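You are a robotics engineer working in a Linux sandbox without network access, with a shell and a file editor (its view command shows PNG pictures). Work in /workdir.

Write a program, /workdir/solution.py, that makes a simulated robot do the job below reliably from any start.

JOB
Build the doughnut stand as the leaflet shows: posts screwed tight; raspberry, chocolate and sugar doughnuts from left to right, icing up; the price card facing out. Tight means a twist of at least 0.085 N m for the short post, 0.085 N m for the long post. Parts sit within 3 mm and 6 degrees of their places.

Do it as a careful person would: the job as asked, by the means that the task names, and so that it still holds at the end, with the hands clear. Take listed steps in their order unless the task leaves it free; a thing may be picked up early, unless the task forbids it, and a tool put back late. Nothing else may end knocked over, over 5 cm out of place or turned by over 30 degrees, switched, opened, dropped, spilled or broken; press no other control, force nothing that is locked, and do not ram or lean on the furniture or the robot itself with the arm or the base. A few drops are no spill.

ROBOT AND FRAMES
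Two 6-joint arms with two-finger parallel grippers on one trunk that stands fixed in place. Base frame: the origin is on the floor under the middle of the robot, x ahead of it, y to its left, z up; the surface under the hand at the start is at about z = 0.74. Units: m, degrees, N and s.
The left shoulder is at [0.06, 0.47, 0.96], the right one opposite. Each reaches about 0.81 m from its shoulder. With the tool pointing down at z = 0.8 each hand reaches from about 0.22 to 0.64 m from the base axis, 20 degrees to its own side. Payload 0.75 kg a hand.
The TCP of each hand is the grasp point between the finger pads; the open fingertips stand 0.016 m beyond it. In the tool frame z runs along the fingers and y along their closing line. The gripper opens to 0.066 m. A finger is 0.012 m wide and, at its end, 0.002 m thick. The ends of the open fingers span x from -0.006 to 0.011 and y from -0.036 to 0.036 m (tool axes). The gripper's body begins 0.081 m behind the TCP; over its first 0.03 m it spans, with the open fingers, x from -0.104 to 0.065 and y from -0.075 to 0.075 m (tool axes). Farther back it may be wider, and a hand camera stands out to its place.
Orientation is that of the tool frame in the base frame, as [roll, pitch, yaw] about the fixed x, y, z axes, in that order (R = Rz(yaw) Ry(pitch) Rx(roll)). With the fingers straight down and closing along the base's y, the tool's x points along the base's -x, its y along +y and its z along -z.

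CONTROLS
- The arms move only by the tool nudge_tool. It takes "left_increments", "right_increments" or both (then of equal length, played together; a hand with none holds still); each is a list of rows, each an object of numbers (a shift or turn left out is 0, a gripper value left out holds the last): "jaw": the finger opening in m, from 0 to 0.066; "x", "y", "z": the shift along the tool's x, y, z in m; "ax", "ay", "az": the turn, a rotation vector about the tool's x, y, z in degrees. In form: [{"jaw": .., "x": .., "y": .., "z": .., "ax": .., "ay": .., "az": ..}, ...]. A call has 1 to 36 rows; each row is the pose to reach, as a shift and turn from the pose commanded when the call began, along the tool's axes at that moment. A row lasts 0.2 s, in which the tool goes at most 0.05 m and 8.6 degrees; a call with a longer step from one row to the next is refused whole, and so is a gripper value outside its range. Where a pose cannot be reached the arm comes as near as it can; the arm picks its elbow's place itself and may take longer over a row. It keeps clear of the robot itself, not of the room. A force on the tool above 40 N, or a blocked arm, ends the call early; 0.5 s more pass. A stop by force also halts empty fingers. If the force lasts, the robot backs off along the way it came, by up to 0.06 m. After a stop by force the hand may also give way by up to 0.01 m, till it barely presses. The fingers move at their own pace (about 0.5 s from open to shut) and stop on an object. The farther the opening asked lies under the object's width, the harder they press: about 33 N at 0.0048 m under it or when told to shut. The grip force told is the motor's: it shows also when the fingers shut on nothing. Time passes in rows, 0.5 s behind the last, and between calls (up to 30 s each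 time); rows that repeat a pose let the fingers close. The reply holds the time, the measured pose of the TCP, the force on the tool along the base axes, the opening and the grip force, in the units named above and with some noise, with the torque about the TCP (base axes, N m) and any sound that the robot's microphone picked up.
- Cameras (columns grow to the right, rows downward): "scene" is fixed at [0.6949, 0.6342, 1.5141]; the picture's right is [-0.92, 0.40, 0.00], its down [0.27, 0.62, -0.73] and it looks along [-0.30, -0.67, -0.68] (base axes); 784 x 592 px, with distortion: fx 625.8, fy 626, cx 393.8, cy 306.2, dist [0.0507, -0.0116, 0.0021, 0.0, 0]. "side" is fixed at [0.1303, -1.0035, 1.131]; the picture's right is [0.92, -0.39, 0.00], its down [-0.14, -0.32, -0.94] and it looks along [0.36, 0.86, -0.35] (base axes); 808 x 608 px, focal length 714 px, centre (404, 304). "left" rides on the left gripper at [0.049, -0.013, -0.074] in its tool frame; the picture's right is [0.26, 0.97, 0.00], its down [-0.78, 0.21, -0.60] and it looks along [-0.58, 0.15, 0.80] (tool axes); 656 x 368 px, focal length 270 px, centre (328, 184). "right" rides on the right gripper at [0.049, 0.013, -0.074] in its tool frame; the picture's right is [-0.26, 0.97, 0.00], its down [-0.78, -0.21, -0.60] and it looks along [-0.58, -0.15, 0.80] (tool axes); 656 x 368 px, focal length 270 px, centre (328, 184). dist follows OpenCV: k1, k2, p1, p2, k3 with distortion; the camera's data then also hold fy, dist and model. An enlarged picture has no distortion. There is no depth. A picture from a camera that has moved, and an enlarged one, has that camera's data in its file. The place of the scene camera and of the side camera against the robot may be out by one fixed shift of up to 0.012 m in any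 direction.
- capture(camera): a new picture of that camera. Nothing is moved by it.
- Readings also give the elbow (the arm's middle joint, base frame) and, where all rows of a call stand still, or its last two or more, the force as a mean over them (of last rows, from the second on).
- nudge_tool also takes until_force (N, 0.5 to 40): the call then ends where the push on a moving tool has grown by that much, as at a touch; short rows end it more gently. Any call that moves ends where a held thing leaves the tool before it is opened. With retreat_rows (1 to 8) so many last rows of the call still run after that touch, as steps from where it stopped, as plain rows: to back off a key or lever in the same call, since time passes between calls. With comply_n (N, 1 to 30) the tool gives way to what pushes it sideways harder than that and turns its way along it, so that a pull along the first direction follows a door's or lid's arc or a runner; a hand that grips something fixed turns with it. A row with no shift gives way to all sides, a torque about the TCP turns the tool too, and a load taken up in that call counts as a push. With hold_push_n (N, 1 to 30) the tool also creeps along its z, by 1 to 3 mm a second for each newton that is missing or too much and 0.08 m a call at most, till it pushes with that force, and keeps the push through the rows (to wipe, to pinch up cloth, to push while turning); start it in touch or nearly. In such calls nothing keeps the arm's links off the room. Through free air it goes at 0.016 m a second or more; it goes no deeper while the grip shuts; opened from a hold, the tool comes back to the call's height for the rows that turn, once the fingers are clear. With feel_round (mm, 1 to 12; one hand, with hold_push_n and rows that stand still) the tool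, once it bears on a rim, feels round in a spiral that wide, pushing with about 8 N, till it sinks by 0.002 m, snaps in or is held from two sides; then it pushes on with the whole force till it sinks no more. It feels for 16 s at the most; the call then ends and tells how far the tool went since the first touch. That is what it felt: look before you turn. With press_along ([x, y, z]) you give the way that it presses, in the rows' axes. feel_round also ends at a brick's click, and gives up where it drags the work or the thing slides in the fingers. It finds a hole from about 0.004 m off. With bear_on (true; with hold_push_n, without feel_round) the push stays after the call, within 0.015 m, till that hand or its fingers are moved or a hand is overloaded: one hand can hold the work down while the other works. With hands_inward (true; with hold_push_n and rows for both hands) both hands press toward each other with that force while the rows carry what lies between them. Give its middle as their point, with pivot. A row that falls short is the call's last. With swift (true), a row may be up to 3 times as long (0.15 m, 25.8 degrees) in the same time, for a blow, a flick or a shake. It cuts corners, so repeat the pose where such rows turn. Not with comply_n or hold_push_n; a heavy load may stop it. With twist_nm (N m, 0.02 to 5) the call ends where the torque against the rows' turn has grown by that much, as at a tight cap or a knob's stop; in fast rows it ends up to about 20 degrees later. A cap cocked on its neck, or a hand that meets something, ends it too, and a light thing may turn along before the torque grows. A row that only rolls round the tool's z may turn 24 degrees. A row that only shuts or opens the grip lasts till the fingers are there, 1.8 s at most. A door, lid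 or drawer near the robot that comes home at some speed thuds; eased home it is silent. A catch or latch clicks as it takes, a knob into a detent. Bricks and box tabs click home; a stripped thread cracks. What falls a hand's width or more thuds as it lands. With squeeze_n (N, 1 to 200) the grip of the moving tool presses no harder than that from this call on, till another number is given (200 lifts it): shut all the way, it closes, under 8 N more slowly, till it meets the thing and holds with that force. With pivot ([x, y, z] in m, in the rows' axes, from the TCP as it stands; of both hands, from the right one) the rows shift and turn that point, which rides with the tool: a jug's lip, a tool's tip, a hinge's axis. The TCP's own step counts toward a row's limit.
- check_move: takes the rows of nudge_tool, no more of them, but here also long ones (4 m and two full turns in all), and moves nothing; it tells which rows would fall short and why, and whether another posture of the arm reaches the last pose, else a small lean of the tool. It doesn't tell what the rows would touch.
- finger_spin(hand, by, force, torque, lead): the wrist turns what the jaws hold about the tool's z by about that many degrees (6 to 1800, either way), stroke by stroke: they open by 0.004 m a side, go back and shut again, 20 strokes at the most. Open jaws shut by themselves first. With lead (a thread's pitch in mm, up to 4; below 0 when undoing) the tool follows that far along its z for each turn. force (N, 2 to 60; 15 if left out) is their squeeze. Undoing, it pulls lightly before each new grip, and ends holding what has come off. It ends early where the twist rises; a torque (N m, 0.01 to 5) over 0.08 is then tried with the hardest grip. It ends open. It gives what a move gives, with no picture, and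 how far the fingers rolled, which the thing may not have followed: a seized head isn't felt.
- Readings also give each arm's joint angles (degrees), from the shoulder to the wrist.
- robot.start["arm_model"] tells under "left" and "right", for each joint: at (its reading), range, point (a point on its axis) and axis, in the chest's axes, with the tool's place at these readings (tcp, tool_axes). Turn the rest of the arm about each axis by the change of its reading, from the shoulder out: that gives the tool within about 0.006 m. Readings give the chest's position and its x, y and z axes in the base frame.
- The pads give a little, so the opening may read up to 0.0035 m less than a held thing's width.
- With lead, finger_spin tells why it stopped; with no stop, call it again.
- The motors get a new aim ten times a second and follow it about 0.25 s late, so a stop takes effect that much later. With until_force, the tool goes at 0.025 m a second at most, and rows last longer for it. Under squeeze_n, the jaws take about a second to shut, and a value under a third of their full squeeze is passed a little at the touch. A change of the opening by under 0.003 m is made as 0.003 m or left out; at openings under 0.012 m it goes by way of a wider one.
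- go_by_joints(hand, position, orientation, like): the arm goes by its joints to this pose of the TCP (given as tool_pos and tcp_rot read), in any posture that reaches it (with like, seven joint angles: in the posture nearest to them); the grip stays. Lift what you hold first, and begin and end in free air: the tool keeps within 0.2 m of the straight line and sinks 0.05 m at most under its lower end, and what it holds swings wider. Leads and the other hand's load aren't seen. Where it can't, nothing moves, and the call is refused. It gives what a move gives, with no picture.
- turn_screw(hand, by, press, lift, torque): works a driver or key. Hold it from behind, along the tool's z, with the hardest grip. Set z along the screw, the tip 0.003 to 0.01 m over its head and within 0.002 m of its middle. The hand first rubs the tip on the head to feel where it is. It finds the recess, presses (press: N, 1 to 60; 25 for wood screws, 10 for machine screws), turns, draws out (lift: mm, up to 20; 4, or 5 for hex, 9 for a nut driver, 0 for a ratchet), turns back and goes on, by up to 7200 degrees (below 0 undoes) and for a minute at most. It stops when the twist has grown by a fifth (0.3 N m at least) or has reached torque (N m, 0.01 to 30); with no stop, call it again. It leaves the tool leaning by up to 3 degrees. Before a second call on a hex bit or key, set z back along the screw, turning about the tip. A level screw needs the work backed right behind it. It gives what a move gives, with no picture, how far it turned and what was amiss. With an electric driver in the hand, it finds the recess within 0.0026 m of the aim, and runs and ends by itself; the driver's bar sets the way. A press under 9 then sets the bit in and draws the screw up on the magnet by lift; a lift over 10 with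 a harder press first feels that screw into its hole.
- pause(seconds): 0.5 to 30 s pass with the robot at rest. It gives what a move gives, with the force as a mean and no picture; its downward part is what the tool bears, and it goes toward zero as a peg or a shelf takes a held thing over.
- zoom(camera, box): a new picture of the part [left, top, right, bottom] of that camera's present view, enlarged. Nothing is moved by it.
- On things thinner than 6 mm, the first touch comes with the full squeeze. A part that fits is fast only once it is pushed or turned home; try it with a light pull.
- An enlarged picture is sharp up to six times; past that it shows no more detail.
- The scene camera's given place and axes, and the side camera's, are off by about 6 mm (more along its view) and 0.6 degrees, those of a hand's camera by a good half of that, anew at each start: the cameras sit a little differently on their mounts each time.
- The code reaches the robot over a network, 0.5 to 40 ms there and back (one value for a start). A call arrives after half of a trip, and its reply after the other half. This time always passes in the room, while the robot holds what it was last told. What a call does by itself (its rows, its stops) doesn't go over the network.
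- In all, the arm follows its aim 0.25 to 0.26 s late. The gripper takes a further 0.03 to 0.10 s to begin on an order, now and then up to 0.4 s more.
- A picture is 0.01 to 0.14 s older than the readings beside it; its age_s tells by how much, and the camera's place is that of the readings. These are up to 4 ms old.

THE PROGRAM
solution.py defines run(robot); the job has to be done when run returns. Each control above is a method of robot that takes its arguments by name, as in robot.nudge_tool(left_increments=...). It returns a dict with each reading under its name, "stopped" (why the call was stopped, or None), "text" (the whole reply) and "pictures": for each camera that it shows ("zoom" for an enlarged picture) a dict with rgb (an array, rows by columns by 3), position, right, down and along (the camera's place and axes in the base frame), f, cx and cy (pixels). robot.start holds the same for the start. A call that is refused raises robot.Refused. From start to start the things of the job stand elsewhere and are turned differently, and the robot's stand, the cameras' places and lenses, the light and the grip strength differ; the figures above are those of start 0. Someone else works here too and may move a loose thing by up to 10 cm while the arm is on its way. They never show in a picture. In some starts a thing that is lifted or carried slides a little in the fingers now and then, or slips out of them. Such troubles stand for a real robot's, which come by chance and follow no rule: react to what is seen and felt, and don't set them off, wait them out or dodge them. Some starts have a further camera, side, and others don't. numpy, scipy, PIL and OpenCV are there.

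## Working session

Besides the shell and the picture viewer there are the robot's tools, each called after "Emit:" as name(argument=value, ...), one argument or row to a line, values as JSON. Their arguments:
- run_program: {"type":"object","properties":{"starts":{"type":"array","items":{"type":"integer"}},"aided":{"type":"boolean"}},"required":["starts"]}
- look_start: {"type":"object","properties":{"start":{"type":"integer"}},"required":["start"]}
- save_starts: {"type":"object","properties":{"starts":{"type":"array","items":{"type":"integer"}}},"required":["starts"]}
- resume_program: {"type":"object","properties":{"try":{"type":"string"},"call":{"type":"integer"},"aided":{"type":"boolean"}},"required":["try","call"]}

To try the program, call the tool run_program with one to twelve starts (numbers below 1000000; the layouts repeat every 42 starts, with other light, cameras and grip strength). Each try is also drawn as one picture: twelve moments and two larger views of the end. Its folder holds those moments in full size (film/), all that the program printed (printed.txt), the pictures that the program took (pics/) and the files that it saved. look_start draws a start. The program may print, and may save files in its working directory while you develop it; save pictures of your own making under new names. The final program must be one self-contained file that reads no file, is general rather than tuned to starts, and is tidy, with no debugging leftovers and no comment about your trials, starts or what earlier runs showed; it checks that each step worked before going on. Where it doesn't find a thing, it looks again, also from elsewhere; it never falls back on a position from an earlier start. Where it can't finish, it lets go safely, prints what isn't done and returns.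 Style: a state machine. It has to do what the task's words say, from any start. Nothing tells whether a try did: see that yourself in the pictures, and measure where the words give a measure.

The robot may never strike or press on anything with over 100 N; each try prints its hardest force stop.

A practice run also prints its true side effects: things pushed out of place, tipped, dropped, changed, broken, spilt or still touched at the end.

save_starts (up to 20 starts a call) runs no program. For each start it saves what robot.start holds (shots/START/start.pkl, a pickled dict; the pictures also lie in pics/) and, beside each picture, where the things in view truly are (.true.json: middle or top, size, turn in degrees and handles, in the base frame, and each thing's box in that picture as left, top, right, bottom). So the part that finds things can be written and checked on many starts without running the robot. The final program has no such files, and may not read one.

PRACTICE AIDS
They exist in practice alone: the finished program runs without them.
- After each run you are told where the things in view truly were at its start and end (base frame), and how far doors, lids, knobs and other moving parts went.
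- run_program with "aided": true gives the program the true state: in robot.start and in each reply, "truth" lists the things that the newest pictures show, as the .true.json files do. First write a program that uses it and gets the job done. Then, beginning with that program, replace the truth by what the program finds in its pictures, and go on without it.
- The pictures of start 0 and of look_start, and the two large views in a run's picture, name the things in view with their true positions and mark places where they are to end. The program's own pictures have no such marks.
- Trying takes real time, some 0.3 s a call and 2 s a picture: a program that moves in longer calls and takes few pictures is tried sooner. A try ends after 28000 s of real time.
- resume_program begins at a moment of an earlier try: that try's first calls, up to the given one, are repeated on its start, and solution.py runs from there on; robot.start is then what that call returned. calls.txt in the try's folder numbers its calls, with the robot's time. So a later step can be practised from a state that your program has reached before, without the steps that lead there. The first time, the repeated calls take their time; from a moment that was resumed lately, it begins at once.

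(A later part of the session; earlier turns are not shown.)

```bash
cd /workdir && cat src/70_skills.py
```

```text
# ---------------------------------------------------------------- looking, taking and putting
HOVER, CARD_HOVER = 0.035, 0.033
LEAST_SUPPORT = 0.45                    # the share of a part's outline that has to show where it is thought to be
PECKS = 0.001 * np.array([0.0, 1.4, -1.4, 0.0, 2.8, -2.8, 0.7, -0.7, 4.2, -4.2])
CARD_TRIES = 0.001 * np.array([(0.0, 1.5), (0.0, 2.5), (0.8, 2.0), (-0.8, 2.0),     # beside the slot, and beyond its end
                               (1.6, 1.5), (-1.6, 1.5), (0.4, 3.0), (-0.4, 3.0)])
TIPPING_TILT, TIPPING_HEIGHT = -55, 0.056
TIGHT, POST_SQUEEZE = 0.085, 30         # N m, N
PROOF_TWISTS = 10 * (TIGHT,) + 3 * (0.07,) + 3 * (0.055,)   # a weak grip slips before the wrist feels the whole twist


class Fitter:
    """The two arms at the bench, and the moves that the job is made of."""

    def __init__(self, robot):
        self.arms = [Arm(robot, "left"), Arm(robot, "right")]
        self.bench = Bench()
        self.stand = self.bench.stand
        self.arm = self.arms[0]         # the arm at work; the other one is parked
        self.thing = None               # the part in its hand
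        self.held = None                # that part's pose in the tool frame
        self.mishaps = []               # the last places where the hand lost, missed or tipped a part
        self.side_views = [[], [], []]  # for each stack, the arm and the tool pose on the stand of its last side view
        self.flanks = [[], [], []]      # and how its doughnuts looked from there

    # ---- getting about
    def park(self, arm):
        place = np.r_[arm.shoulder[:2] + (0.20, -0.10 * arm.side), 1.05]
        goal = arm.joints_for(pose(place, tool_rotation(-20 * arm.side)))
        if np.abs(goal - arm.q).max() > 6:
            travel(arm, goal, self.bench.obstacles() + [BLANKET], 0.22)

    def use(self, arm):
        for other in self.arms:
            if other is not arm:
                self.park(other)
        self.arm = arm

    def go(self, tool):
        travel(self.arm, self.arm.joints_for(tool), self.bench.obstacles())

    def back_off(self, way, most):
        """Draws the hand back the given way, as far as the arm can."""
        for distance in np.arange(most, 0.005, -0.01):
            path = self.arm.line_path(self.arm.tool, shifted(self.arm.tool, distance * way), 0.03)
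            if path is not None:
                return self.arm.follow(path, learn=False)

    def look_at(self, target, distance, cover=(), **how):
        """A list with the view of the target from this far off, or an empty one if the arm cannot get there."""
        obstacles = self.bench.obstacles() + list(cover)
        goal = viewpoint(self.arm, np.asarray(target), distance, obstacles, **how)
        if goal is None:
            return []
        travel(self.arm, goal, obstacles)
        return [self.arm.look()]

    def look_around(self, target, distance, cover=(), tilt=10):
        """Views of the target from up to three sides."""
        self.use(nearest_arm(self.arms, target))
        return [view for turn in (-60, 0, 60) for view in self.look_at(target, distance, cover, turn=turn, least_tilt=tilt)]

    # ---- finding things
    def survey(self, shift):
        """Looks the whole table over with both hands, calibrating them the first time."""
        views = []
        for arm in self.arms:
            self.use(arm)
            if arm.jaw < 0.06:
                self.park(arm)
                arm.grip(WIDE_OPEN)
            for x, y in SURVEY_SPOTS:
                views += self.look_at((x + shift[0], -arm.side * y + shift[1], TABLE), 0.38, [BLANKET])
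            if arm not in self.stand.tips:
                views += self.calibrate(views)
        atlas, bench = Atlas(views), self.bench
        if bench.holder is not None:
            self.find_base(self.stand.pose, atlas)
        bench.read(atlas)
        if not all(bench.twists):
            for place in [bench.rack[:3, 3]] + [self.stand.place(STUDS[1])] * all(bench.built):
                views += self.look_around(place + 0.06 * UP, 0.24, [BLANKET], tilt=20)
            bench.read_posts(Atlas(views))
        if bench.unchecked is not None:
            self.read_stack(bench.unchecked)
        for thing in bench.parts():
            doubtful = thing.kind == OVERTURNED or any(flat_distance(thing.place, place) < 0.07 for place in self.mishaps)
            if thing.is_round and (doubtful or not bench.lies_flat(thing)) and not self.study(thing) and doubtful:
                bench.things.remove(thing)
        self.search(views)

    def search(self, views):
        """Seeks the parts that are missing, with a closer look at the base, the last mishaps' places and the posts."""
        bench = self.bench
        kinds = [kind for kind in ("disc", *POST_LENGTHS, OVERTURNED) if bench.missing(kind)]
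        for place in [self.stand.pose[:3, 3], *self.mishaps] if kinds else ():
            views = views + self.look_around(place, 0.27, [BLANKET], tilt=0)
        for kind in kinds:
            for _ in range(bench.missing(kind)):
                if not any(self.study(thing) and bench.adopt(thing) for thing in bench.seek(kind, views)):
                    break
        for stud in range(3) if bench.missing(OVERTURNED) and all(bench.twists) else ():
            self.read_stack(stud)

    def note_mishap(self):
        self.mishaps = self.mishaps[-1:] + [np.r_[apply(self.arm.tool, 0.02 * UP)[:2], TABLE + 0.02]]

    def study(self, thing):
        """Finds from several sides how a part lies that may lean on something; tells whether it shows clearly."""
        views = self.look_around(thing.middle, 0.2)
        found, support = thing.fit_fallen(views)
        if support < LEAST_SUPPORT:
            return False
        middle = apply(found, thing.height / 2 * UP)
        thing.pose = pose(np.r_[middle[:2], self.bench.floor_at(middle)])
        sunken = max(thing.place[2] + min(thing.height / 2, thing.radius) - middle[2], 0.0) * UP
        found, middle = shifted(found, sunken), middle + sunken
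        is_free = lean(found[:3, 2]) < 3.0 or thing.is_round and self.bench.lies_flat(thing)
        if not is_free or abs(middle[2] - thing.middle[2]) > 0.005:
            thing.pose = found
        if thing.is_ring:
            thing.kind = flavour_of(*top_colours(views, found))
        return True

    def calibrate(self, views):
        guess, score = spot_slab(Atlas(views)) if self.stand.pose is None else (self.stand.pose, 1.0)
        if score < 0.3:
            raise Setback("the base is not in sight")
        obstacles, views = self.bench.obstacles(), []
        for q in calibration_poses(self.arm, guess, obstacles, 8):
            travel(self.arm, q, obstacles)
            views.append(self.arm.look())
        self.stand.calibrate_on(views, guess)
        return views

    def find_base(self, guess, atlas=None):
        """Measures the base's pose anew, from several sides if need be."""
        if atlas is not None:
            spotted, score = spot_slab(atlas)
            guess = spotted if score > 0.3 else guess
        for distance, turn in ((0.28, 0), (0.34, 70), (0.34, -70), (0.40, 0), (0.22, 35), (0.22, -35)):
            for view in self.look_at(guess[:3, 3], distance, [BLANKET], turn=turn):
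                found = self.stand.locate(view, guess)
                if found is not None:
                    self.stand.pose = levelled(found, MARBLE)
                    return
        raise Setback("the base is not in sight")

    def see_base(self, view):
        """The base's pose from this view or, if that shows too little of it, from another look and back here."""
        seen, q, known = self.stand.track(view), self.arm.q, self.stand.pose
        if seen is not None:
            return seen
        glance = plan_glance(self.arm, self.bench)
        if glance is not None:
            self.go(glance)
            seen = self.stand.track(self.arm.look())
        if seen is None:
            self.find_base(known)
            seen = self.stand.pose
            if np.max(flat_distance(apply(known, STUDS), apply(seen, STUDS))) > 0.004:
                raise Setback("the base is not where it was")
        travel(self.arm, q, self.bench.obstacles())
        return seen

    def measure(self, thing, views, rough):
        """Fits a part to the views; gives how far from its last known place it lies."""
        if thing.is_round and self.bench.lies_flat(thing):
            thing.pose = pose(np.r_[thing.place[:2], self.bench.floor_at(thing.place)])
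            spread = (0.01, 0.01, 0.0001, 0.01, 0.01, 0.01)
        elif thing.is_round:
            spread = (0.01, 0.01, 0.0005, 1.0, 1.0, 0.01)
        elif thing.kind == "card":
            spread = (0.01, 0.01, 0.001, 3.0, 0.5, 6.0)
        else:
            spread = (0.006, 0.006, 0.0015, 2.0, 2.0, 0.01)
        found, support = thing.fit(views, thing.pose, spread, rough)
        if support < LEAST_SUPPORT:
            raise Setback(f"the {thing.kind} is not where it was")
        moved, thing.pose = flat_distance(found[:3, 3], thing.place), found
        return moved

    def measure_held(self, view):
        """Looks how the part lies in the fingers; gives by how much (degrees) it has swung there."""
        if self.thing.kind == "card":
            return 0.0
        found, support = self.thing.fit_held(view, self.held)
        if support < 0.5:
            return 0.0
        swing = lean(found[:3, 2] @ self.held[:3, :3])
        self.hold(self.thing, found)
        return swing

    # ---- taking and letting go
    def hold(self, thing, held):
        self.thing, self.held = thing, held
        self.arm.load = None if thing is None else apply(held, thing.hull_points())

    def is_gripping(self, thing):
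        return thing.grip_range[0] < self.arm.opening < thing.grip_range[1]

    def close_on(self, thing):
        self.arm.grip(0.0, thing.squeeze, rows=9 if thing.is_ring else 5)
        if not self.is_gripping(thing):
            self.arm.grip(thing.open_jaw)
            raise Setback(f"the fingers missed the {thing.kind}")
        self.hold(thing, thing.in_grip(self.arm.tool))

    def pick(self, arm, thing, rotation):
        """Takes a part and lifts it; False if it lay elsewhere than thought, so that the grip needs a new plan."""
        self.use(arm)
        arm.jaw, views, known = thing.open_jaw, [], thing.pose
        if not thing.is_round:
            facing = heading(thing.pose[:3, 1]) if thing.kind == "card" else arm.bearing(thing.place)
            for aside in (0, 50) if thing.kind == "card" else (50,):
                views += self.look_at(apply(thing.pose, 0.7 * thing.height * UP), 0.17, least_tilt=10,
                                      turn=wrap(arm.bearing(thing.place) - facing + aside))
        self.go(thing.grip_pose(rotation) @ pose((0.0, 0.0, -APPROACH)))
        views.append(arm.look())
        if self.measure(thing, views, rough=True) > 0.008:
            return False
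        if thing.kind == "card":
            rotation = rot_z(heading(thing.pose[:3, 0]) - heading(known[:3, 0])) @ rotation
        arm.line(thing.grip_pose(rotation) @ pose((0.0, 0.0, -0.028)))
        self.measure(thing, views[:-1] + [arm.look()], rough=False)
        grip = thing.grip_pose(rotation)
        arm.line(grip @ pose((0.0, 0.0, -0.008)), 0.03)
        arm.line(grip, 0.01)
        arm.settle(grip, level=0.001, tries=3)
        self.close_on(thing)
        self.bench.things.remove(thing)
        arm.line(shifted(arm.tool, (0.025 if thing.is_round else 0.038) * UP), 0.03)
        self.check_hold()
        self.measure_held(arm.look())
        return True

    def check_hold(self):
        if not self.is_gripping(self.thing):
            raise Setback(f"the {self.thing.kind} slipped out of the fingers")

    def let_go(self):
        """Opens the fingers and draws the hand back."""
        self.arm.grip(self.thing.release_jaw, self.thing.squeeze, rows=4)
        self.hold(None, None)
        self.arm.line(self.arm.tool @ pose((0.0, 0.0, -0.035)))

    def lower(self, entry, depth, point=None, give=0.0033):
        """Lowers the hand from above the entry pose till it is depth under it or held up; gives how far under it got."""
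        arm, point = self.arm, self.held[:3, 3] if point is None else point
        arm.line(shifted(entry, 0.008 * UP), 0.03)
        arm.line(shifted(entry, 0.002 * UP), 0.01)
        arm.settle(shifted(entry, 0.002 * UP), point, level=0.0005)
        return self.press(entry, 0.0005, depth, point, 0.0015, give)

    def press(self, entry, start, depth, point, step, give=0.0033):
        for aim in np.r_[np.arange(start, depth, step), depth]:
            self.arm.line(shifted(entry, -aim * UP), 0.012, learn=False)
            sunk = apply(entry, point)[2] - apply(self.arm.tool, point)[2]
            if aim - sunk > give:
                break
        self.check_hold()
        return sunk

    def play(self, tool, point):
        """How far a point of the held part follows when the hand is moved to and fro along its closing line."""
        places = []
        for side in (1, -1, 0):
            self.arm.line(tool @ pose((0.0, 0.003 * side, 0.0)), 0.012, learn=False)
            places.append(apply(self.arm.tool, point))
        return abs((places[0] - places[1]) @ tool[:3, 1])

    # ---- moving things on the table
    def set_down(self, spot):
        tool = plan_put(self.arm, self.bench, self.thing, self.held, spot, HOVER, on_stand=False, caution=0.3)[1]
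        if tool is None:
            raise Setback(f"there is no room to set the {self.thing.kind} down")
        self.go(shifted(tool, HOVER * UP))
        self.check_hold()
        self.arm.line(shifted(tool, 0.008 * UP), 0.03)
        self.press(tool, -0.003, 0.0, self.held[:3, 3], 0.003)
        self.thing.pose = levelled(self.arm.tool @ self.held, spot[2, 3])
        self.thing.moves += 1
        self.bench.things.insert(0, self.thing)
        self.let_go()

    def put_aside(self):
        """Sets the held part down on a free spot, so that it can be taken with a better grip."""
        spots = Spots(self.bench, self.thing, nearest_arm(self.arms, self.stand.pose[:3, 3]))
        spot = spots.best(self.arm, self.held, tries=30)[1]
        if spot is None:
            raise Setback(f"there is no spot for the {self.thing.kind}")
        self.set_down(spot)

    def tip_over(self):
        """Swings a doughnut that was taken at a slant past the upright, and lets it tip on to its other side."""
        self.held = inverse(pose(TIPPING_HEIGHT * UP, tool_rotation(0, TIPPING_TILT)))
        self.put_aside()
        self.note_mishap()

    def free_hand(self):
        """Sets down whatever the hand still holds: the card on its holder, any other part on a free spot."""
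        if self.thing is not None and self.is_gripping(self.thing):
            self.back_off(UP, 0.12)
            if self.thing.kind == "card":
                self.set_down(self.bench.holder @ pose((0.0, 0.0, HOLDER_FLOOR)))
< truncated lines 306-349 >
....plan_seat(local, hover)[1]
            if tool is None:
                raise Setback(f"there is no room to fit the {self.thing.kind}")
            seat = inverse(self.stand.pose) @ tool @ self.held
            self.go(shifted(tool, (hover + local[2] - seat[2, 3]) * UP))
            self.check_hold()
            view = self.arm.look()
            if self.measure_held(view) < 2.5:
                break
        return self.see_base(view) @ seat

    def seek_stud(self, entry, depth, caught, give):
        """Lowers the held part on to a stud, wiping to and fro if it is held up; gives how far it sank."""
        point = self.held[:3, 3]
        sunk = self.lower(entry, depth, give=give)
        if sunk < caught:
            self.play(shifted(entry, -(sunk + 0.002) * UP), point)
            sunk = self.press(entry, sunk + 0.002, max(depth, sunk + 0.002), point, 0.0015, give)
        return sunk

    def fit_disc(self, stud):
        for peck in PECKS:
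            seat = self.hover_over(STUDS[stud], STUD_HEIGHT + 0.02)
            entry = shifted(seat, STUD_HEIGHT * UP) @ inverse(self.held) @ pose((peck, 0.0, 0.0))
            if (self.seek_stud(entry, 0.0065, 0.004, 0.0033) > 0.004
                    and self.press(entry, 0.009, STUD_HEIGHT, self.held[:3, 3], 0.003) > 0.013):
                self.bench.built[stud].append("disc")
                self.let_go()
                return
            self.arm.line(shifted(entry, 0.01 * UP), 0.02, learn=False)
        raise Setback("the disc does not go on to its stud")

    def stands_over(self, seat):
        """Whether the held part shows upright and over this place."""
        self.measure_held(self.arm.look())
        part = self.arm.tool @ self.held
        return flat_distance(part[:3, 3], seat[:3, 3]) < 0.0045 and lean(part[:3, 2]) < 6.0

    def stand_post(self, stud):
        """Sets a post on its stud, where the thread begins."""
        for peck in PECKS:
            seat = self.hover_over(STUDS[stud] + THREAD_START * UP, 0.024)
            entry = shifted(seat, (STUD_HEIGHT - THREAD_START) * UP) @ inverse(self.held)
            entry = shifted(entry, peck * np.cross(entry[:3, 1], UP))
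            sunk = self.seek_stud(entry, 0.008, 0.003, 0.0026)
            if (0.0005 < sunk < 0.006 and self.play(shifted(entry, (0.0012 - sunk) * UP), self.held[:3, 3]) < 0.0018
                    and self.press(entry, sunk + 0.001, sunk + 0.001, self.held[:3, 3], 0.0015) > sunk - 0.002
                    and self.stands_over(seat)):
                self.bench.built[stud].append(self.thing.kind)
                self.let_go()
                return
            self.arm.line(shifted(entry, 0.01 * UP), 0.02, learn=False)
        raise Setback("the post does not go on to its stud")

    def take_post(self, place):
        """Opens the fingers, turns the wrist all the way back, and grips the post afresh; gives where it holds it."""
        arm = self.arm
        arm.grip(0.03, rows=4)
        arm.settle(pose(place, tool_rotation(heading(-arm.tool[:3, 0]))), level=0.002, height=0.003, tries=2)
        arm.roll(-150 - arm.side * arm.q[5])
        arm.settle(pose(place, tool_rotation(heading(-arm.tool[:3, 0]))), level=0.001, height=0.0015, tries=3)
        arm.grip(0.0, POST_SQUEEZE, rows=5)
        if not 0.011 < arm.opening < 0.016:
            raise Setback("the fingers missed the post on its stud")
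        return np.r_[place[:2], arm.tool[2, 3]]

    def bear_on_post(self, gripped, depth):
        """Presses the post lightly on to its thread, which otherwise may not bite."""
        self.arm.line(pose(gripped - depth * UP, tool_rotation(heading(-self.arm.tool[:3, 0]))), 0.012, learn=False)

    def reach_for_post(self, stud):
        """Brings the open fingers round the top of a post that stands on its stud; gives the tool's place."""
        post = Thing(POSTS[stud], self.stand.pose @ pose(STUDS[stud] + THREAD_START * UP))
        self.use(nearest_arm(self.arms, post.place))
        arm, obstacles = self.arm, self.bench.obstacles()
        arm.jaw = post.open_jaw
        grips = [post.grip_pose(tool_rotation(arm.bearing(post.place) + turn)) for turn in range(-140, 141, 20)]
        above = cheapest((awkwardness(arm, [tool], arm.jaw, obstacles) + 6 * unseen_marble(arm, tool, self.stand), tool)
                         for tool in (shifted(grip, 0.03 * UP) for grip in grips))[1]
        if above is None:
            raise Setback("no hand can stand upright over the post")
        self.go(above)
        view = arm.look()
        post.pose = self.see_base(view) @ pose(STUDS[stud] + THREAD_START * UP)
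        place = post.grip_pose(above[:3, :3])[:3, 3] - 0.005 * UP
        self.measure(post, [view], rough=True)
        arm.line(pose(place, above[:3, :3]), 0.03)
        return place

    def tighten(self, stud):
        """Runs a post down its thread, twists it till the fingers slip, and measures the twist that it withstands."""
        place, bench = self.reach_for_post(stud), self.bench
        arm = self.arm
        while bench.turns[stud] < THREAD_TURNS:
            gripped = self.take_post(place - bench.turns[stud] * THREAD_PITCH * UP)
            self.bear_on_post(gripped, 0.0015)
            for _ in range(4):
                arm.roll(75)
                if arm.tool[2, 3] < gripped[2] + 0.0008:
                    bench.turns[stud] += 75 / 360
                else:
                    self.bear_on_post(gripped, 0.003)
                if bench.turns[stud] > THREAD_TURNS or flat_distance(arm.tool[:3, 3], place) > 0.004:
                    break
        place = place - THREAD_TURNS * THREAD_PITCH * UP
        for twist in PROOF_TWISTS:
            self.take_post(place)
            if not arm.roll(50, pace=5, twist_nm=twist):
                bench.twists[stud] = twist
                break
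        for _ in range(3):
            self.take_post(place)
            arm.roll(35, pace=2.5)
        arm.grip(0.036, rows=4)
        arm.line(pose(place + 0.04 * UP, arm.tool[:3, :3]))
        if not bench.twists[stud]:
            raise Setback("the post does not come tight")

    def ring_seat(self, stud):
        """Where on the stand the next doughnut is to lie, and how far over that it clears the post."""
        height = self.bench.stack_top(stud) - MARBLE
        return STUDS[stud] + height * UP, DISC_HEIGHT + POST_LENGTHS[POSTS[stud]] - height

    def lay_ring(self, stud, place):
        """Lets the held doughnut go a little over this place, centred as well as the arm can."""
        rotation = self.arm.tool[:3, :3]
        tool = pose(place + 0.003 * UP - rotation @ self.held[:3, 3], rotation)
        self.arm.line(tool, 0.012)
        self.arm.settle(tool, self.held[:3, 3], level=0.0006, height=0.002, tries=5)
        self.arm.settle(tool, self.held[:3, 3], level=0.0015, height=0.002, tries=4)
        self.check_hold()
        self.bench.built[stud].append(self.thing.kind)
        self.let_go()

    def thread_ring(self, stud):
        local, over = self.ring_seat(stud)
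        seat = self.hover_over(local, over + 0.015)
        tool = pose(seat[:3, 3] - self.arm.tool[:3, :3] @ self.held[:3, 3], self.arm.tool[:3, :3])
        entry = shifted(tool, (MARBLE + local[2] + over + 0.004 - seat[2, 3]) * UP)
        self.arm.line(entry, 0.02)
        self.arm.settle(entry, self.held[:3, 3], level=0.001, height=0.002, tries=3)
        self.arm.line(shifted(tool, 0.014 * UP), 0.035)
        self.lay_ring(stud, seat[:3, 3])

    def read_stack(self, stud):
        """Counts the doughnuts on a post from straight above; gives the top one, with its pose on the stand.

        Where a view is unclear or shows something else than expected, it takes further ones.
        """
        built, readings = self.bench.built[stud], []
        eye, known = self.stand.place(STUDS[stud] + (DISC_HEIGHT + POST_LENGTHS[POSTS[stud]] + 0.105) * UP), len(built) - 2
        expected = known, FLAVOURS[stud] if known else None
        for arm, tool in plan_overhead(self.arms, self.bench, eye, self.arm):
            self.use(arm)
            arm.jaw = WIDE_OPEN
            self.go(tool)
            view = arm.look()
            base = self.see_base(view)
            foot = base @ pose(STUDS[stud] + DISC_HEIGHT * UP)
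            support, count, ring = top_ring(view, foot, range(max(1, known - 1), known + 2))
            if ring is not None:
                ring.pose = levelled(inverse(base) @ ring.pose, DISC_HEIGHT + RING_HEIGHT * (count - 1))
            readings.append((support, (count, ring and ring.kind), ring))
            clear = [seen for support, seen, _ in readings if support > 0.75]
            if expected in clear or len(clear) > len(set(clear)):
                break
        support, seen, ring = max(readings, key=lambda reading: reading[0] + 0.2 * (reading[1] == expected),
                                  default=(0.0, None, None))
        if support < LEAST_SUPPORT:
            raise Setback("the doughnut on the post does not show clearly")
        built[2:] = [FLAVOURS[stud]] * seen[0]
        if seen != expected:
            self.bench.unchecked = stud
        return ring

    def is_upset(self, stud, top):
        """Whether a doughnut under the top one has been pushed off its post's middle since it was laid."""
        ways = plan_side_view(self.arms, self.bench, stud, self.arm, self.side_views[stud])
        if not ways:
            return False
        arm, tool = ways[0]
        self.side_views[stud] = [(arm, inverse(self.stand.pose) @ tool)]
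        self.use(arm)
        arm.jaw = WIDE_OPEN
        self.go(tool)
        view = arm.look()
        base, beneath = self.see_base(view), [flank for flank in self.flanks[stud] if flank.place[2] < top.place[2] - 0.01]
        self.flanks[stud] = beneath + [Flank(view, base, top.place)]
        return any(likeness < 0.45 or np.linalg.norm(shift) > 0.001 and flat_distance(flank.place + shift, STUDS[stud]) > 0.0022
                   for flank in beneath for likeness, shift in [flank.find(view, base)])

    def take_off(self, stud, top):
        """Lifts the top doughnut off its post and sets it down on the table."""
        lift = DISC_HEIGHT + POST_LENGTHS[POSTS[stud]] + 0.015 - top.place[2]
        if self.retake_ring(stud, top, lift) is None:
            raise Setback("no hand can take the doughnut off its post")
        self.arm.line(shifted(self.arm.tool, lift * UP), 0.03)
        self.check_hold()
        self.put_aside()

    def retake_ring(self, stud, top, lift=0.05):
        """Grips the top doughnut of a stack, given its pose on the stand; gives the base's pose as seen from there."""
        built, ring = self.bench.built[stud], Thing(top.kind, self.stand.pose @ top.pose)
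        built.pop()
        plan = plan_regrip(self.arms, self.bench, ring, self.arm, lift)
        built.append(ring.kind)
        if plan is None:
            return None
        arm, grip = plan
        self.use(arm)
        arm.jaw = WIDE_OPEN
        self.go(grip @ pose((0.0, 0.0, -0.04)))
        base = self.see_base(arm.look())
        grip, ring.pose = shifted(grip, apply(base, top.place) - ring.place), base @ top.pose
        arm.line(grip @ pose((0.0, 0.0, -0.008)), 0.03)
        arm.line(grip, 0.01)
        arm.settle(grip, level=0.001, height=0.0015, tries=4)
        self.close_on(ring)
        built.pop()
        return base

    def check_card(self):
        """Looks whether the card sits home in its slot; if it stands there awry, it is to be taken from there."""
        card, bench, cameras = Thing("card", self.stand.pose @ pose(SLOT)), self.bench, {}
        seen, support, bench.card_in_slot = pose(SLOT), 0.0, True
        for arm, tool in plan_facing(self.arms, bench, card, self.arm)[:3]:
            self.use(arm)
            arm.jaw = WIDE_OPEN
            self.go(tool)
            view = arm.look()
            base = self.stand.track(view)
            cameras[view] = inverse(self.stand.pose if base is None else base) @ view.pose
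            seen, support = fit_shape(list(cameras), CARD_SHAPE, pose(SLOT), (0.002, 0.001, 0.003, 3.0, 3.0, 1.0),
                                      rate_card_on_marble, (0.005, 0.002, 0.0015), cameras.get, keep=card.is_clear)
            if support > 0.7 and seen[2, 3] < SLOT[2] + 0.002 and lean(seen[:3, 2]) < 4.0:
                break
        card.pose = self.stand.pose @ seen
        bench.card_in_slot = support > LEAST_SUPPORT and card.place[2] < MARBLE + 0.003 and lean(card.pose[:3, 2]) < 6.0
        if support > LEAST_SUPPORT:
            bench.things = [card] * (not bench.card_in_slot) + [thing for thing in bench.things if thing.kind != "card"]

    def square_card(self):
        """Presses the card's lower edge on to the marble, which sets it square in the fingers, and sees how it then lies."""
        arm, places = self.arm, [SLOT + (x, 0.003, 0.0) for x in STUDS[::2, 0]]
        place = cheapest((self.plan_seat(place, 0.02)[0], place) for place in places)[1]
        if place is None:
            raise Setback("there is no room to set the card square")
        seat = self.hover_over(place, 0.02)
        self.press(seat @ inverse(self.held), -0.008, 0.008, PAD, 0.003, give=0.0045)
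        self.thing.pose = levelled(arm.tool @ self.held, seat[2, 3])
        held = self.thing.in_grip(arm.tool)
        arm.line(shifted(arm.tool, 0.018 * UP), 0.02, learn=False)
        self.hold(self.thing, held @ pose((card_slide(arm.look(), held), 0.0, 0.0)))

    def insert_card(self):
        """Puts one corner into the slot first, slides it to the slot's end, and then lets the card down level."""
        arm = self.arm
        for aside, beyond in CARD_TRIES:
            self.square_card()
            mouth = shifted(self.hover_over(SLOT, CARD_HOVER), BRASS[2] * UP)
            end = np.sign((arm.shoulder - mouth[:3, 3]) @ mouth[:3, 0])
            corner, middle = np.array([end * CARD[0] / 2, 0.0, 0.0]), self.held[:3, 3]

            def tool(outward, depth, slant):
                card = mouth @ pose(corner + (end * outward, aside, -depth), rot_y(end * slant)) @ pose(-corner)
                return card @ inverse(self.held)

            if self.lower(tool(-0.0025, 0.0, 7.0), 0.0055, apply(self.held, corner)) > 0.0025:
                for slant in (7.0, 4.0, 2.0, 0.0):
                    arm.line(tool(beyond, 0.006, slant), 0.01, learn=False)
                level = tool(0.0, 0.0, 0.0)
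                if (self.press(level, 0.006, 0.009, middle, 0.0015, 0.004) > 0.005
                        and self.play(tool(0.0, 0.0085, 0.0), middle) < 0.004
                        and self.press(level, 0.009, BRASS[2] + 0.001, middle, 0.0015, 0.0045) > BRASS[2] - 0.0025):
                    self.bench.card_in_slot = True
                    self.let_go()
                    return
            arm.line(shifted(arm.tool, 0.02 * UP), 0.02, learn=False)
        raise Setback("the card does not go into its slot")
```

```bash
cd /workdir && cat src/30_arm.py | sed -n 1,260p
```

```text
# ---------------------------------------------------------------- the arms
SHOULDERS = {"left": np.array([0.06, 0.47, 0.96]), "right": np.array([0.06, -0.47, 0.96])}
UPPER_ARM = np.array([0.06, 0.0, 0.30])
FOREARM, HAND_LENGTH = 0.30, 0.1998
JOINT_LOW = np.array([-110.0, -60.0, 22.0, -100.0, 6.0, -168.0])
JOINT_HIGH = np.array([110.0, 69.5, 165.0, 100.0, 121.0, 168.0])
COMPLIANCE = np.array([0.75, 0.15, 0.15, 0.5, 0.4, 0.0])    # how far each joint gives, in degrees a newton metre
MOST_LEAD = 0.06                                            # an arm that trails its command by more counts as blocked
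WIDE_OPEN = 0.066
HAND_FOCAL, HAND_PICTURE = 270.0, np.array([656, 368])
FINGERTIP = np.array([0.0035, 0.0, 0.016])
# Cross sections of a finger: z, lowest x, highest x, inner and outer y beyond the half opening.
FINGER = np.array([[0.016, -0.002, 0.009, 0.0, 0.002], [-0.025, -0.017, 0.018, 0.0035, 0.020],
                   [-0.045, -0.028, 0.028, 0.005, 0.026], [-0.068, -0.021, 0.020, 0.007, 0.026]])
HAND_BODY = np.vstack([block((-0.020, -0.075, -0.097), (0.020, 0.075, -0.078), 0.014),
                       block((0.038, -0.025, -0.097), (0.065, 0.025, -0.082), 0.014),
                       block((0.043, -0.025, -0.082), (0.056, 0.025, -0.073), 0.014),
                       block((-0.116, -0.025, -0.135), (-0.060, 0.025, -0.095), 0.018),
                       block((-0.040, -0.030, -0.200), (0.040, 0.030, -0.100), 0.030)])


def finger_section(row, side, opening):
    z, x0, x1, y0, y1 = row
    return [[x, side * (opening / 2 + y), z] for x in (x0, (x0 + x1) / 2, x1) for y in (y0, y1)]


def hand_points(opening):
    """Points all over the hand, in the tool frame."""
    rows = [[np.interp(-z, -FINGER[:, 0], column) for column in FINGER.T]
            for z in np.linspace(FINGER[0, 0], FINGER[-1, 0], 13)]
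    return np.vstack([HAND_BODY] + [finger_section(row, side, opening) for row in rows for side in (-1, 1)])


class Arm:
    """One arm, with a model of its joint errors and of its joints' friction.

    Poses are true poses in the base frame; joints are in the terms of the readings.
    """

    def __init__(self, robot, hand):
        self.robot, self.hand = robot, hand
        self.side = 1.0 if hand == "right" else -1.0
        self.shoulder = SHOULDERS[hand]
        self.errors = np.zeros(15)          # joint offsets, gravity flex, camera mount
        self.lag_trim = np.zeros((6, 2))    # learnt part of the lag, by joint and direction
        self.command = None                 # joints last commanded; None when not known
        self.load = None                    # points of the held thing, in the tool frame
        self.table_tint = None
        self.take_reading(robot.start)
        self.jaw = self.opening
        self.nominal_mount = inverse(self.forward(self.q)) @ picture_pose(robot.start["pictures"][hand])

    # ---- model
    def chain(self, q):
        turned = rot_z(self.side * q[0])
        upper = turned @ rot_y(q[1])
        fore = upper @ rot_y(q[2])
        rolled = fore @ rot_z(self.side * q[3])
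        tool = rolled @ rot_y(q[4]) @ rot_z(self.side * q[5])
        elbow = self.shoulder + upper @ UPPER_ARM
        wrist = elbow + fore[:, 2] * FOREARM
        points = np.array([self.shoulder, self.shoulder, elbow, wrist, wrist, wrist])
        axes = np.array([self.side * UP, turned[:, 1], turned[:, 1], self.side * fore[:, 2], rolled[:, 1],
                         self.side * tool[:, 2]])
        return pose(wrist + tool[:, 2] * HAND_LENGTH, tool), points, axes

    def forward(self, q):
        return self.chain(q)[0]

    def backward(self, tool):
        wrist = tool[:3, 3] - tool[:3, 2] * HAND_LENGTH - self.shoulder
        span, upper = np.linalg.norm(wrist), np.linalg.norm(UPPER_ARM)
        if not 0.1 < span < upper + FOREARM:
            return None
        at_shoulder = np.degrees(np.arccos((upper ** 2 + span ** 2 - FOREARM ** 2) / (2 * upper * span)))
        at_wrist = np.degrees(np.arccos((FOREARM ** 2 + span ** 2 - upper ** 2) / (2 * FOREARM * span)))
        slope = heading((wrist[2], np.hypot(wrist[0], wrist[1])))
        lift = slope - at_shoulder - heading(UPPER_ARM[[2, 0]])
        rest = (rot_z(heading(wrist)) @ rot_y(slope + at_wrist)).T @ tool[:3, :3]
        return np.array([self.side * heading(wrist), lift, slope + at_wrist - lift, self.side * heading(rest[:, 2]),
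                         np.degrees(np.arccos(np.clip(rest[2, 2], -1, 1))),
                         self.side * heading((-rest[2, 0], rest[2, 1]))])

    @staticmethod
    def weight_torques(q):
        """Rough torques of the arm's own weight about the shoulder, the elbow and the wrist (N m)."""
        upper = np.linalg.norm(UPPER_ARM) * np.sin(np.radians(q[1] + heading(UPPER_ARM[[2, 0]])))
        fore = FOREARM * np.sin(np.radians(q[1] + q[2]))
        hand = 0.08 * np.sin(np.radians(q[1] + q[2] + q[4] * np.sign(np.cos(np.radians(q[3])))))
        return 7.85 * np.array([2.5 * upper + 1.5 * fore + hand, 1.5 * fore + hand, hand])

    def joint_errors(self, q, errors):
        total = errors[:6].copy()
        total[[1, 2, 4]] += errors[6:9] * self.weight_torques(q)
        return total

    def tool_at(self, q, errors=None):
        return self.forward(q + self.joint_errors(q, self.errors if errors is None else errors))

    def mount(self, errors=None):
        return self.nominal_mount @ from_twist((self.errors if errors is None else errors)[9:])

    def joints_for(self, tool):
        """The readings at which the tool truly has this pose, or None if it is out of reach."""
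        q = self.backward(tool)
        if q is None:
            return None
        q = q - self.joint_errors(q - self.joint_errors(q, self.errors), self.errors)
        return q if np.all(q > JOINT_LOW) and np.all(q < JOINT_HIGH) else None

    @property
    def tool(self):
        return self.tool_at(self.q)

    def bearing(self, place):
        return heading(np.asarray(place)[:2] - self.shoulder[:2])

    def take_reading(self, reply):
        """Fuses the rounded joint angles with the finer readings of the tool and the elbow."""
        q = np.delete(np.array(reply[self.hand + "_joint angles"], float), 2)
        turn = Rotation.from_euler("xyz", reply[self.hand + "_tcp_rot"], degrees=True).as_matrix()
        tool, points, axes = self.chain(q)
        at_tool = np.radians(np.cross(axes, tool[:3, 3] - points).T)
        at_elbow = np.radians(np.cross(axes, points[2] - points).T) * (np.arange(6) < 2)
        metre = 700.0
        slopes = np.vstack([np.eye(6), axes.T, metre * at_tool, metre * at_elbow])
        misses = np.r_[np.zeros(6), to_twist(pose(rotation=turn @ tool[:3, :3].T))[3:],
                       metre * (reply[self.hand + "_tool_pos"] - tool[:3, 3]),
                       metre * (reply[self.hand + "_elbow"] - points[2])]
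        self.q = q + np.linalg.lstsq(slopes, misses, rcond=None)[0]
        self.opening = reply[self.hand + "_opening"]
        self.reply = reply

    # ---- motion
    def lag(self, q, way):
        """How far each joint ends from its command when it moves the given way (-1, 0 or 1)."""
        shoulder, elbow, wrist = self.weight_torques(q)
        sag = np.array([0.0, 0.165 * shoulder, 0.15 * elbow, 0.0, 0.1 + 0.3 * wrist, 0.0])
        friction = np.array([0.30, 0.108 * abs(shoulder), 0.42, 0.18, 0.22, 0.40])
        trim = np.where(way == 0, self.lag_trim.mean(1), self.lag_trim[np.arange(6), (way > 0).astype(int)])
        return sag - way * friction + trim

    def sync(self):
        """Makes the commanded pose known again, without moving."""
        command = self.q - self.lag(self.q, np.zeros(6))
        command[2] = max(command[2], JOINT_LOW[2] - 6.0)
        tool = self.forward(command)
        self.take_reading(self.robot.go_by_joints(
            hand=self.hand, position=tool[:3, 3].tolist(), like=np.insert(command, 2, 0.0).tolist(),
            orientation=Rotation.from_matrix(tool[:3, :3]).as_euler("xyz", degrees=True).tolist()))
        self.command = command

    def nudge(self, twists, **options):
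        rows = [dict(zip(("x", "y", "z", "ax", "ay", "az"), map(float, twist)), jaw=min(float(self.jaw), WIDE_OPEN))
                for twist in twists]
        self.command = None
        self.take_reading(self.robot.nudge_tool(**{self.hand + "_increments": rows}, **options))
        if "out of reach" in self.reply["text"]:
            raise Setback(f"the {self.hand} arm fell short of a pose")

    def send(self, commands, **options):
        """Plays joint commands, a row each, with rows put in between where a step is too long."""
        if self.command is None:
            self.sync()
        rows = [self.command]
        for command in commands:
            step = to_twist(inverse(self.forward(rows[-1])) @ self.forward(command))
            parts = int(max(np.linalg.norm(step[:3]) / 0.045, np.linalg.norm(step[3:]) / 8.0)) + 1
            rows += list(np.linspace(rows[-1], command, parts + 1)[1:])
        for first in range(1, len(rows), 36):
            origin = inverse(self.forward(self.command))
            batch = rows[first:first + 36]
            self.nudge([to_twist(origin @ self.forward(row)) for row in batch], **options)
            if self.reply["stopped"]:
                raise Setback(f"the {self.hand} arm was stopped: {self.reply['stopped']}")
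            self.command = batch[-1]

    def follow(self, path, learn=True, rest=0):
        """Leads the joints along a path, commanding each ahead by its friction."""
        if self.command is None:
            self.sync()
        way, anchor, commands = np.zeros(6), self.q.copy(), []
        for q in path:
            moving = np.abs(q - anchor) > (0.04, 0.07, 0.08, 0.1, 0.1, 0.3)
            way = np.where(moving, np.sign(q - anchor), way)
            anchor = np.where(moving, q, anchor)
            commands.append(q - self.lag(q, way))
        self.send(commands + commands[-1:] * rest)
        miss = self.q - path[-1]
        if learn and np.abs(miss).max() < 2.0:
            for joint in np.flatnonzero(way):
                self.lag_trim[joint, int(way[joint] > 0)] += 0.4 * miss[joint]
            self.lag_trim = np.clip(self.lag_trim, -0.7, 0.7)

    def line_path(self, start, goal, speed):
        """Joints along a straight line of the tool, a row apart; None if a part is out of reach."""
        twist = to_twist(inverse(start) @ goal)
        rows = int(max(np.linalg.norm(twist[:3]) / (0.2 * speed), np.linalg.norm(twist[3:]) / 5.0)) + 1
        path = [self.joints_for(start @ from_twist(twist * (row + 1) / rows)) for row in range(rows)]
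        return None if any(q is None for q in path) else path

    def line(self, goal, speed=0.05, **options):
        path = self.line_path(self.tool, goal, speed)
        if path is None:
            raise Setback(f"a pose is out of the {self.hand} arm's reach")
        self.follow(path, **options)

    def glide(self, corners, speed=0.2):
        """Runs through joint corners with a soft start and a soft stop."""
        corners = np.array([self.q] + list(corners))
        tools = [self.forward(q) for q in corners]
        steps = [to_twist(inverse(a) @ b) for a, b in zip(tools, tools[1:])]
        rows = np.cumsum([0.0] + [max(np.linalg.norm(step[:3]) / (0.2 * speed), np.linalg.norm(step[3:]) / 7.5,
                                      np.abs(turn).max() / 7.5, 1e-3)
                                  for step, turn in zip(steps, np.diff(corners, axis=0))])
        count = int(np.ceil(rows[-1])) + 3
        paces = np.minimum(1.0, np.minimum(np.arange(1, count + 1), np.arange(count, 0, -1)) / 3.0)
        stations = np.cumsum(paces) / paces.sum() * rows[-1]
        self.follow([np.array([np.interp(s, rows, column) for column in corners.T]) for s in stations], rest=1)

    def settle(self, goal, point=FINGERTIP, level=0.0007, height=0.001, tries=8):
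        """Corrects the pose until a point of the tool is within the tolerances of its place."""
        for _ in range(tries):
            miss = apply(self.tool, point) - apply(goal, point)
            if np.hypot(miss[0], miss[1]) <= level and abs(miss[2]) <= height:
                return True
            self.line(goal)
        return False

    def grip(self, opening, squeeze=200, rows=3):
        """Sets the fingers while the arm stands still."""
        self.jaw = opening
        if self.command is None:
            self.nudge(np.zeros((rows, 6)), squeeze_n=squeeze)
        else:
            self.send([self.q - self.lag(self.q, np.zeros(6))] * rows, squeeze_n=squeeze)

    def roll(self, degrees, pace=20.0, **options):
        """Turns the tool about its own axis; tells whether the turn ran to its end."""
        if self.command is None:
            self.sync()
        angles, command = np.linspace(0, degrees, int(abs(degrees) / pace) + 2)[1:], self.command
        self.nudge([(0, 0, 0, 0, 0, angle) for angle in angles], **options)
        self.command = None if self.reply["stopped"] else command + np.eye(6)[5] * self.side * degrees
        return not self.reply["stopped"]

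    def haul(self, shift):
        """Pulls a heavy load along a level line, bearing a part of its weight, for as far as the arm's strength goes."""
        start, length = self.tool, np.linalg.norm(shift)
        force, progress = 4.0 * shift / length + 6.0 * UP, []
        while len(progress) < 8 or progress[-1] > progress[-8] + 0.003:
            progress.append((self.tool[:3, 3] - start[:3, 3]) @ shift / length)
            behind, aim = (shifted(start, shift * min(1.0, (progress[-1] + ahead) / length) + 0.002 * UP)
                           for ahead in (0.0, 0.01))
            origin, q = self.joints_for(behind), self.joints_for(aim)
            if progress[-1] > length - 0.004 or self.opening < 0.001 or origin is None or q is None:
                return
            _, points, axes = self.chain(q)
            free = q - self.lag(q, np.sign(q - origin) * (np.abs(q - origin) > 0.1))
            give = COMPLIANCE[:, None] * np.cross(axes, aim[:3, 3] - points)
```

```bash
cd /workdir && cat src/80_machine.py
```

```text
# ---------------------------------------------------------------- the state machine
class State(Enum):
    SURVEY = auto()
    TIDY = auto()
    PLACE_BASE = auto()
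    DISCS = auto()
    POSTS = auto()
    DOUGHNUTS = auto()
    CENTRE = auto()
    CARD = auto()
    INSPECT = auto()
    RECOVER = auto()
    DONE = auto()


MOST_STEPS, MOST_SETBACKS, MOST_REMOVALS = 200, 12, 7
RING_TOLERANCES = (0.0016, 0.0016, 0.0018, 0.0021, np.inf)     # for one attempt after the other
SURVEY_SHIFTS = ((0.0, 0.0), (0.04, 0.05), (-0.04, -0.05), (0.04, -0.05), (-0.04, 0.05))


class Job:
    """Each state does one step of the leaflet and gives the state that follows."""

    def __init__(self, robot):
        self.robot, self.fitter = robot, Fitter(robot)
        self.bench, self.stand = self.fitter.bench, self.fitter.stand
        self.surveys, self.removals, self.card_tried = 0, 0, False
        self.due = None                                                 # the part that was last taken in order to be fitted
        self.troubles = Setback, robot.Refused, ValueError, cv2.error   # the last two: nothing can be fitted to a picture
        self.states = {State.SURVEY: self.survey, State.TIDY: self.tidy, State.PLACE_BASE: self.place_base,
                       State.DISCS: self.discs, State.POSTS: self.posts, State.DOUGHNUTS: self.doughnuts,
                       State.CENTRE: self.centre, State.CARD: self.card, State.INSPECT: self.inspect,
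                       State.RECOVER: self.recover}

    def work(self):
        state, setbacks = State.SURVEY, 0
        for _ in range(MOST_STEPS):
            try:
                state = self.states[state]()
            except self.troubles as setback:
                print(f"Setback in {state.name}: {setback}")
                state, setbacks = State.RECOVER, setbacks + 1
            if state is State.DONE or setbacks > MOST_SETBACKS:
                break
        self.finish()

    def next_step(self):
        built = self.bench.built
        if self.fitter.thing is None and any(not thing.setbacks for thing in self.bench.strays()):
            return State.TIDY
        if not any(built) and out_of_reach(planar(self.stand.pose[:3, 3]), planar(self.stand.pose[:3, 0]), self.bench) > 0:
            return State.PLACE_BASE
        if not all(built):
            return State.DISCS
        if not all(self.bench.twists):
            return State.POSTS
        if self.bench.unchecked is not None and self.fitter.thing is None:
            return State.CENTRE
        if any(self.bench.wanted(flavour) > 0 for flavour in FLAVOURS):
            return State.DOUGHNUTS
        return State.INSPECT if self.bench.card_in_slot else State.CARD

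    def fetch(self, kind, local, hover):
        """Works towards having a part in the hand that can fit it; tells whether that is now so."""
        fitter, bench = self.fitter, self.bench
        if fitter.thing is not None:
            return True
        things, target = bench.loose(kind), self.stand.pose @ pose(local)
        if not things:
            raise Setback(f"no {kind} is in sight")

        def fitting(caution):
            return cheapest((cost, (arm, thing, rotation)) for arm in fitter.arms for thing in things
                            for cost, rotation in [plan_fitting(arm, bench, thing, target, hover, caution)])

        (cost, choice), receiver, ferry = fitting(1.0), nearest_arm(fitter.arms, target[:3, 3]), None
        if choice is None:
            ferry = plan_detour(fitter.arms, bench, things, receiver)
            if ferry is None and (choice := fitting(0.3)[1]) is None:
                raise Setback(f"no {kind} can be brought to the stand")
        elif (things[0].is_round and not choice[1].moves
              and cost > best_fitting(receiver, bench, things[0], target, hover) + 4.0):
            ferry = cheapest((cost, (thing, *plan)) for thing in things if not thing.moves
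                             for cost, plan in [plan_ferry(fitter.arms, bench, thing, receiver)] if plan)[1]
        if ferry is None:
            self.due = choice[1]
            return fitter.pick(*choice)
        fitter.ferry(*ferry)
        return False

    def survey(self):
        self.surveys += 1
        self.fitter.survey(SURVEY_SHIFTS[(self.surveys - 1) % len(SURVEY_SHIFTS)])
        return self.next_step()

    def tidy(self):
        """Sets a part that has fallen back on the table, the right way up; one that no hand can take is left for later."""
        fitter, thing = self.fitter, next(thing for thing in self.bench.strays() if not thing.setbacks)
        grip = cheapest((cost, (arm, thing, rotation)) for arm in fitter.arms if thing.kind == OVERTURNED
                        for cost, rotation in [plan_pick(arm, self.bench, thing, *fitting_tilts(thing))])[1]
        if grip is not None:
            if fitter.pick(*grip):
                fitter.tip_over()
                return State.SURVEY
        elif ferry := plan_detour(fitter.arms, self.bench, [thing], nearest_arm(fitter.arms, self.stand.pose[:3, 3])):
            fitter.ferry(*ferry)
        else:
            thing.setbacks += 1
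        return self.next_step()

    def place_base(self):
        arm, grip, shift, in_the_way, lane = plan_drag(self.fitter.arms, self.bench)
        if not in_the_way:
            self.fitter.drag(arm, grip, shift)
            return self.next_step()
        thing = in_the_way[0]
        plan = plan_ferry(self.fitter.arms, self.bench, thing, nearest_arm(self.fitter.arms, lane[-1]), lane)[1]
        if plan is None:
            raise Setback(f"the {thing.kind} cannot be taken out of the base's way")
        self.fitter.ferry(thing, *plan)
        return self.next_step()

    def discs(self):
        stud = self.bench.built.index([])
        if self.fetch("disc", STUDS[stud], STUD_HEIGHT + 0.02):
            self.fitter.fit_disc(stud)
        return self.next_step()

    def posts(self):
        stud = next(stud for stud in (1, 0, 2) if not self.bench.twists[stud])
        if len(self.bench.built[stud]) > 1:
            self.fitter.tighten(stud)
        elif self.fetch(POSTS[stud], STUDS[stud] + THREAD_START * UP, 0.024):
            self.fitter.stand_post(stud)
        return self.next_step()

    def doughnuts(self):
        stud = next(stud for stud in range(3) if self.bench.wanted(FLAVOURS[stud]) > 0)
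        local, over = self.fitter.ring_seat(stud)
        if self.fetch(FLAVOURS[stud], local, over + 0.015):
            self.bench.unchecked = stud
            self.fitter.thread_ring(stud)
        return self.next_step()

    def centre(self):
        """Shifts the doughnut that went on last till it lies round its post's middle.

        It comes off again if it is the wrong one, or if one beneath it has to be set right.
        """
        fitter, bench, stud = self.fitter, self.bench, self.bench.unchecked
        for tolerance in RING_TOLERANCES:
            top = fitter.read_stack(stud)
            if top is None or top.kind != FLAVOURS[stud] or flat_distance(top.place, STUDS[stud]) <= tolerance:
                break
            base = fitter.retake_ring(stud, top)
            if base is None:
                break
            fitter.lay_ring(stud, apply(base, STUDS[stud] + top.place[2] * UP))
        bench.awry[stud] = top is not None and (top.kind != FLAVOURS[stud] or fitter.is_upset(stud, top))
        if bench.awry[stud] and self.removals < MOST_REMOVALS:
            self.removals += 1
            fitter.take_off(stud, top)
        else:
            bench.unchecked = None
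        return self.next_step()

    def card(self):
        """Puts the card into its slot, unless an earlier attempt has left it there."""
        if self.card_tried and self.fitter.thing is None:
            self.fitter.check_card()
        if not self.bench.card_in_slot and self.fetch("card", SLOT, CARD_HOVER):
            self.card_tried = True
            self.fitter.insert_card()
        return self.next_step()

    def inspect(self):
        """Checks that the card sits home and that each stack is still whole and true."""
        fitter, bench = self.fitter, self.bench
        fitter.find_base(self.stand.pose)
        fitter.check_card()
        if not bench.card_in_slot:
            return self.next_step()
        for stud in range(3):
            ring = fitter.read_stack(stud)
            if bench.unchecked is not None:
                return State.SURVEY
            before, bench.offsets[stud] = bench.offsets[stud], flat_distance(ring.place, STUDS[stud])
            if before <= 0.0024 < bench.offsets[stud]:
                bench.unchecked = stud
                return State.CENTRE
        bench.inspected = True
        return State.DONE

    def recover(self):
        fitter, arm = self.fitter, self.fitter.arm
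        arm.take_reading(self.robot.pause(seconds=1.0))
        if fitter.thing is not None and fitter.is_gripping(fitter.thing):
            fitter.back_off(UP, 0.12)
            fitter.thing.setbacks += 1
            if fitter.thing.setbacks % 2:
                fitter.find_base(self.stand.pose)
            if fitter.thing is not self.due or fitter.thing.setbacks % 2 == 0 and fitter.thing.kind != "card":
                fitter.put_aside()
            return self.next_step()
        fitter.note_mishap()
        fitter.hold(None, None)
        arm.grip(max(arm.jaw, arm.opening + 0.012 if arm.opening < 0.05 else WIDE_OPEN))
        fitter.back_off(-arm.tool[:3, 2], 0.04)
        return State.SURVEY

    def finish(self):
        """Sets down what is still held, takes the hands away, and tells what is not done."""
        fitter = self.fitter
        for step in (fitter.free_hand, *(lambda arm=arm: fitter.park(arm) for arm in fitter.arms)):
            try:
                step()
            except self.troubles as setback:
                print(f"Setback at the end: {setback}")
        print("\n".join(f"Not done: {fault}." for fault in self.faults()) or "The doughnut stand is built.")

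    def faults(self):
        bench = self.bench
        for stud, flavour in enumerate(FLAVOURS):
            if not bench.built[stud]:
                yield f"the {flavour} place has no disc"
            if not bench.twists[stud]:
                yield f"the {flavour} place has no tight post"
            elif bench.twists[stud] < TIGHT:
                yield f"the post of the {flavour} place was felt to hold only {bench.twists[stud]} N m"
            if bench.wanted(flavour) > 0:
                yield f"{bench.wanted(flavour)} {flavour} doughnuts are not on their post"
            if bench.awry[stud] or bench.offsets[stud] > 0.003:
                yield f"a doughnut on the {flavour} post is out of place"
        if not bench.card_in_slot:
            yield "the price card is not in its slot"
        if not bench.inspected:
            yield "the last inspection"


def run(robot):
    Job(robot).work()
```

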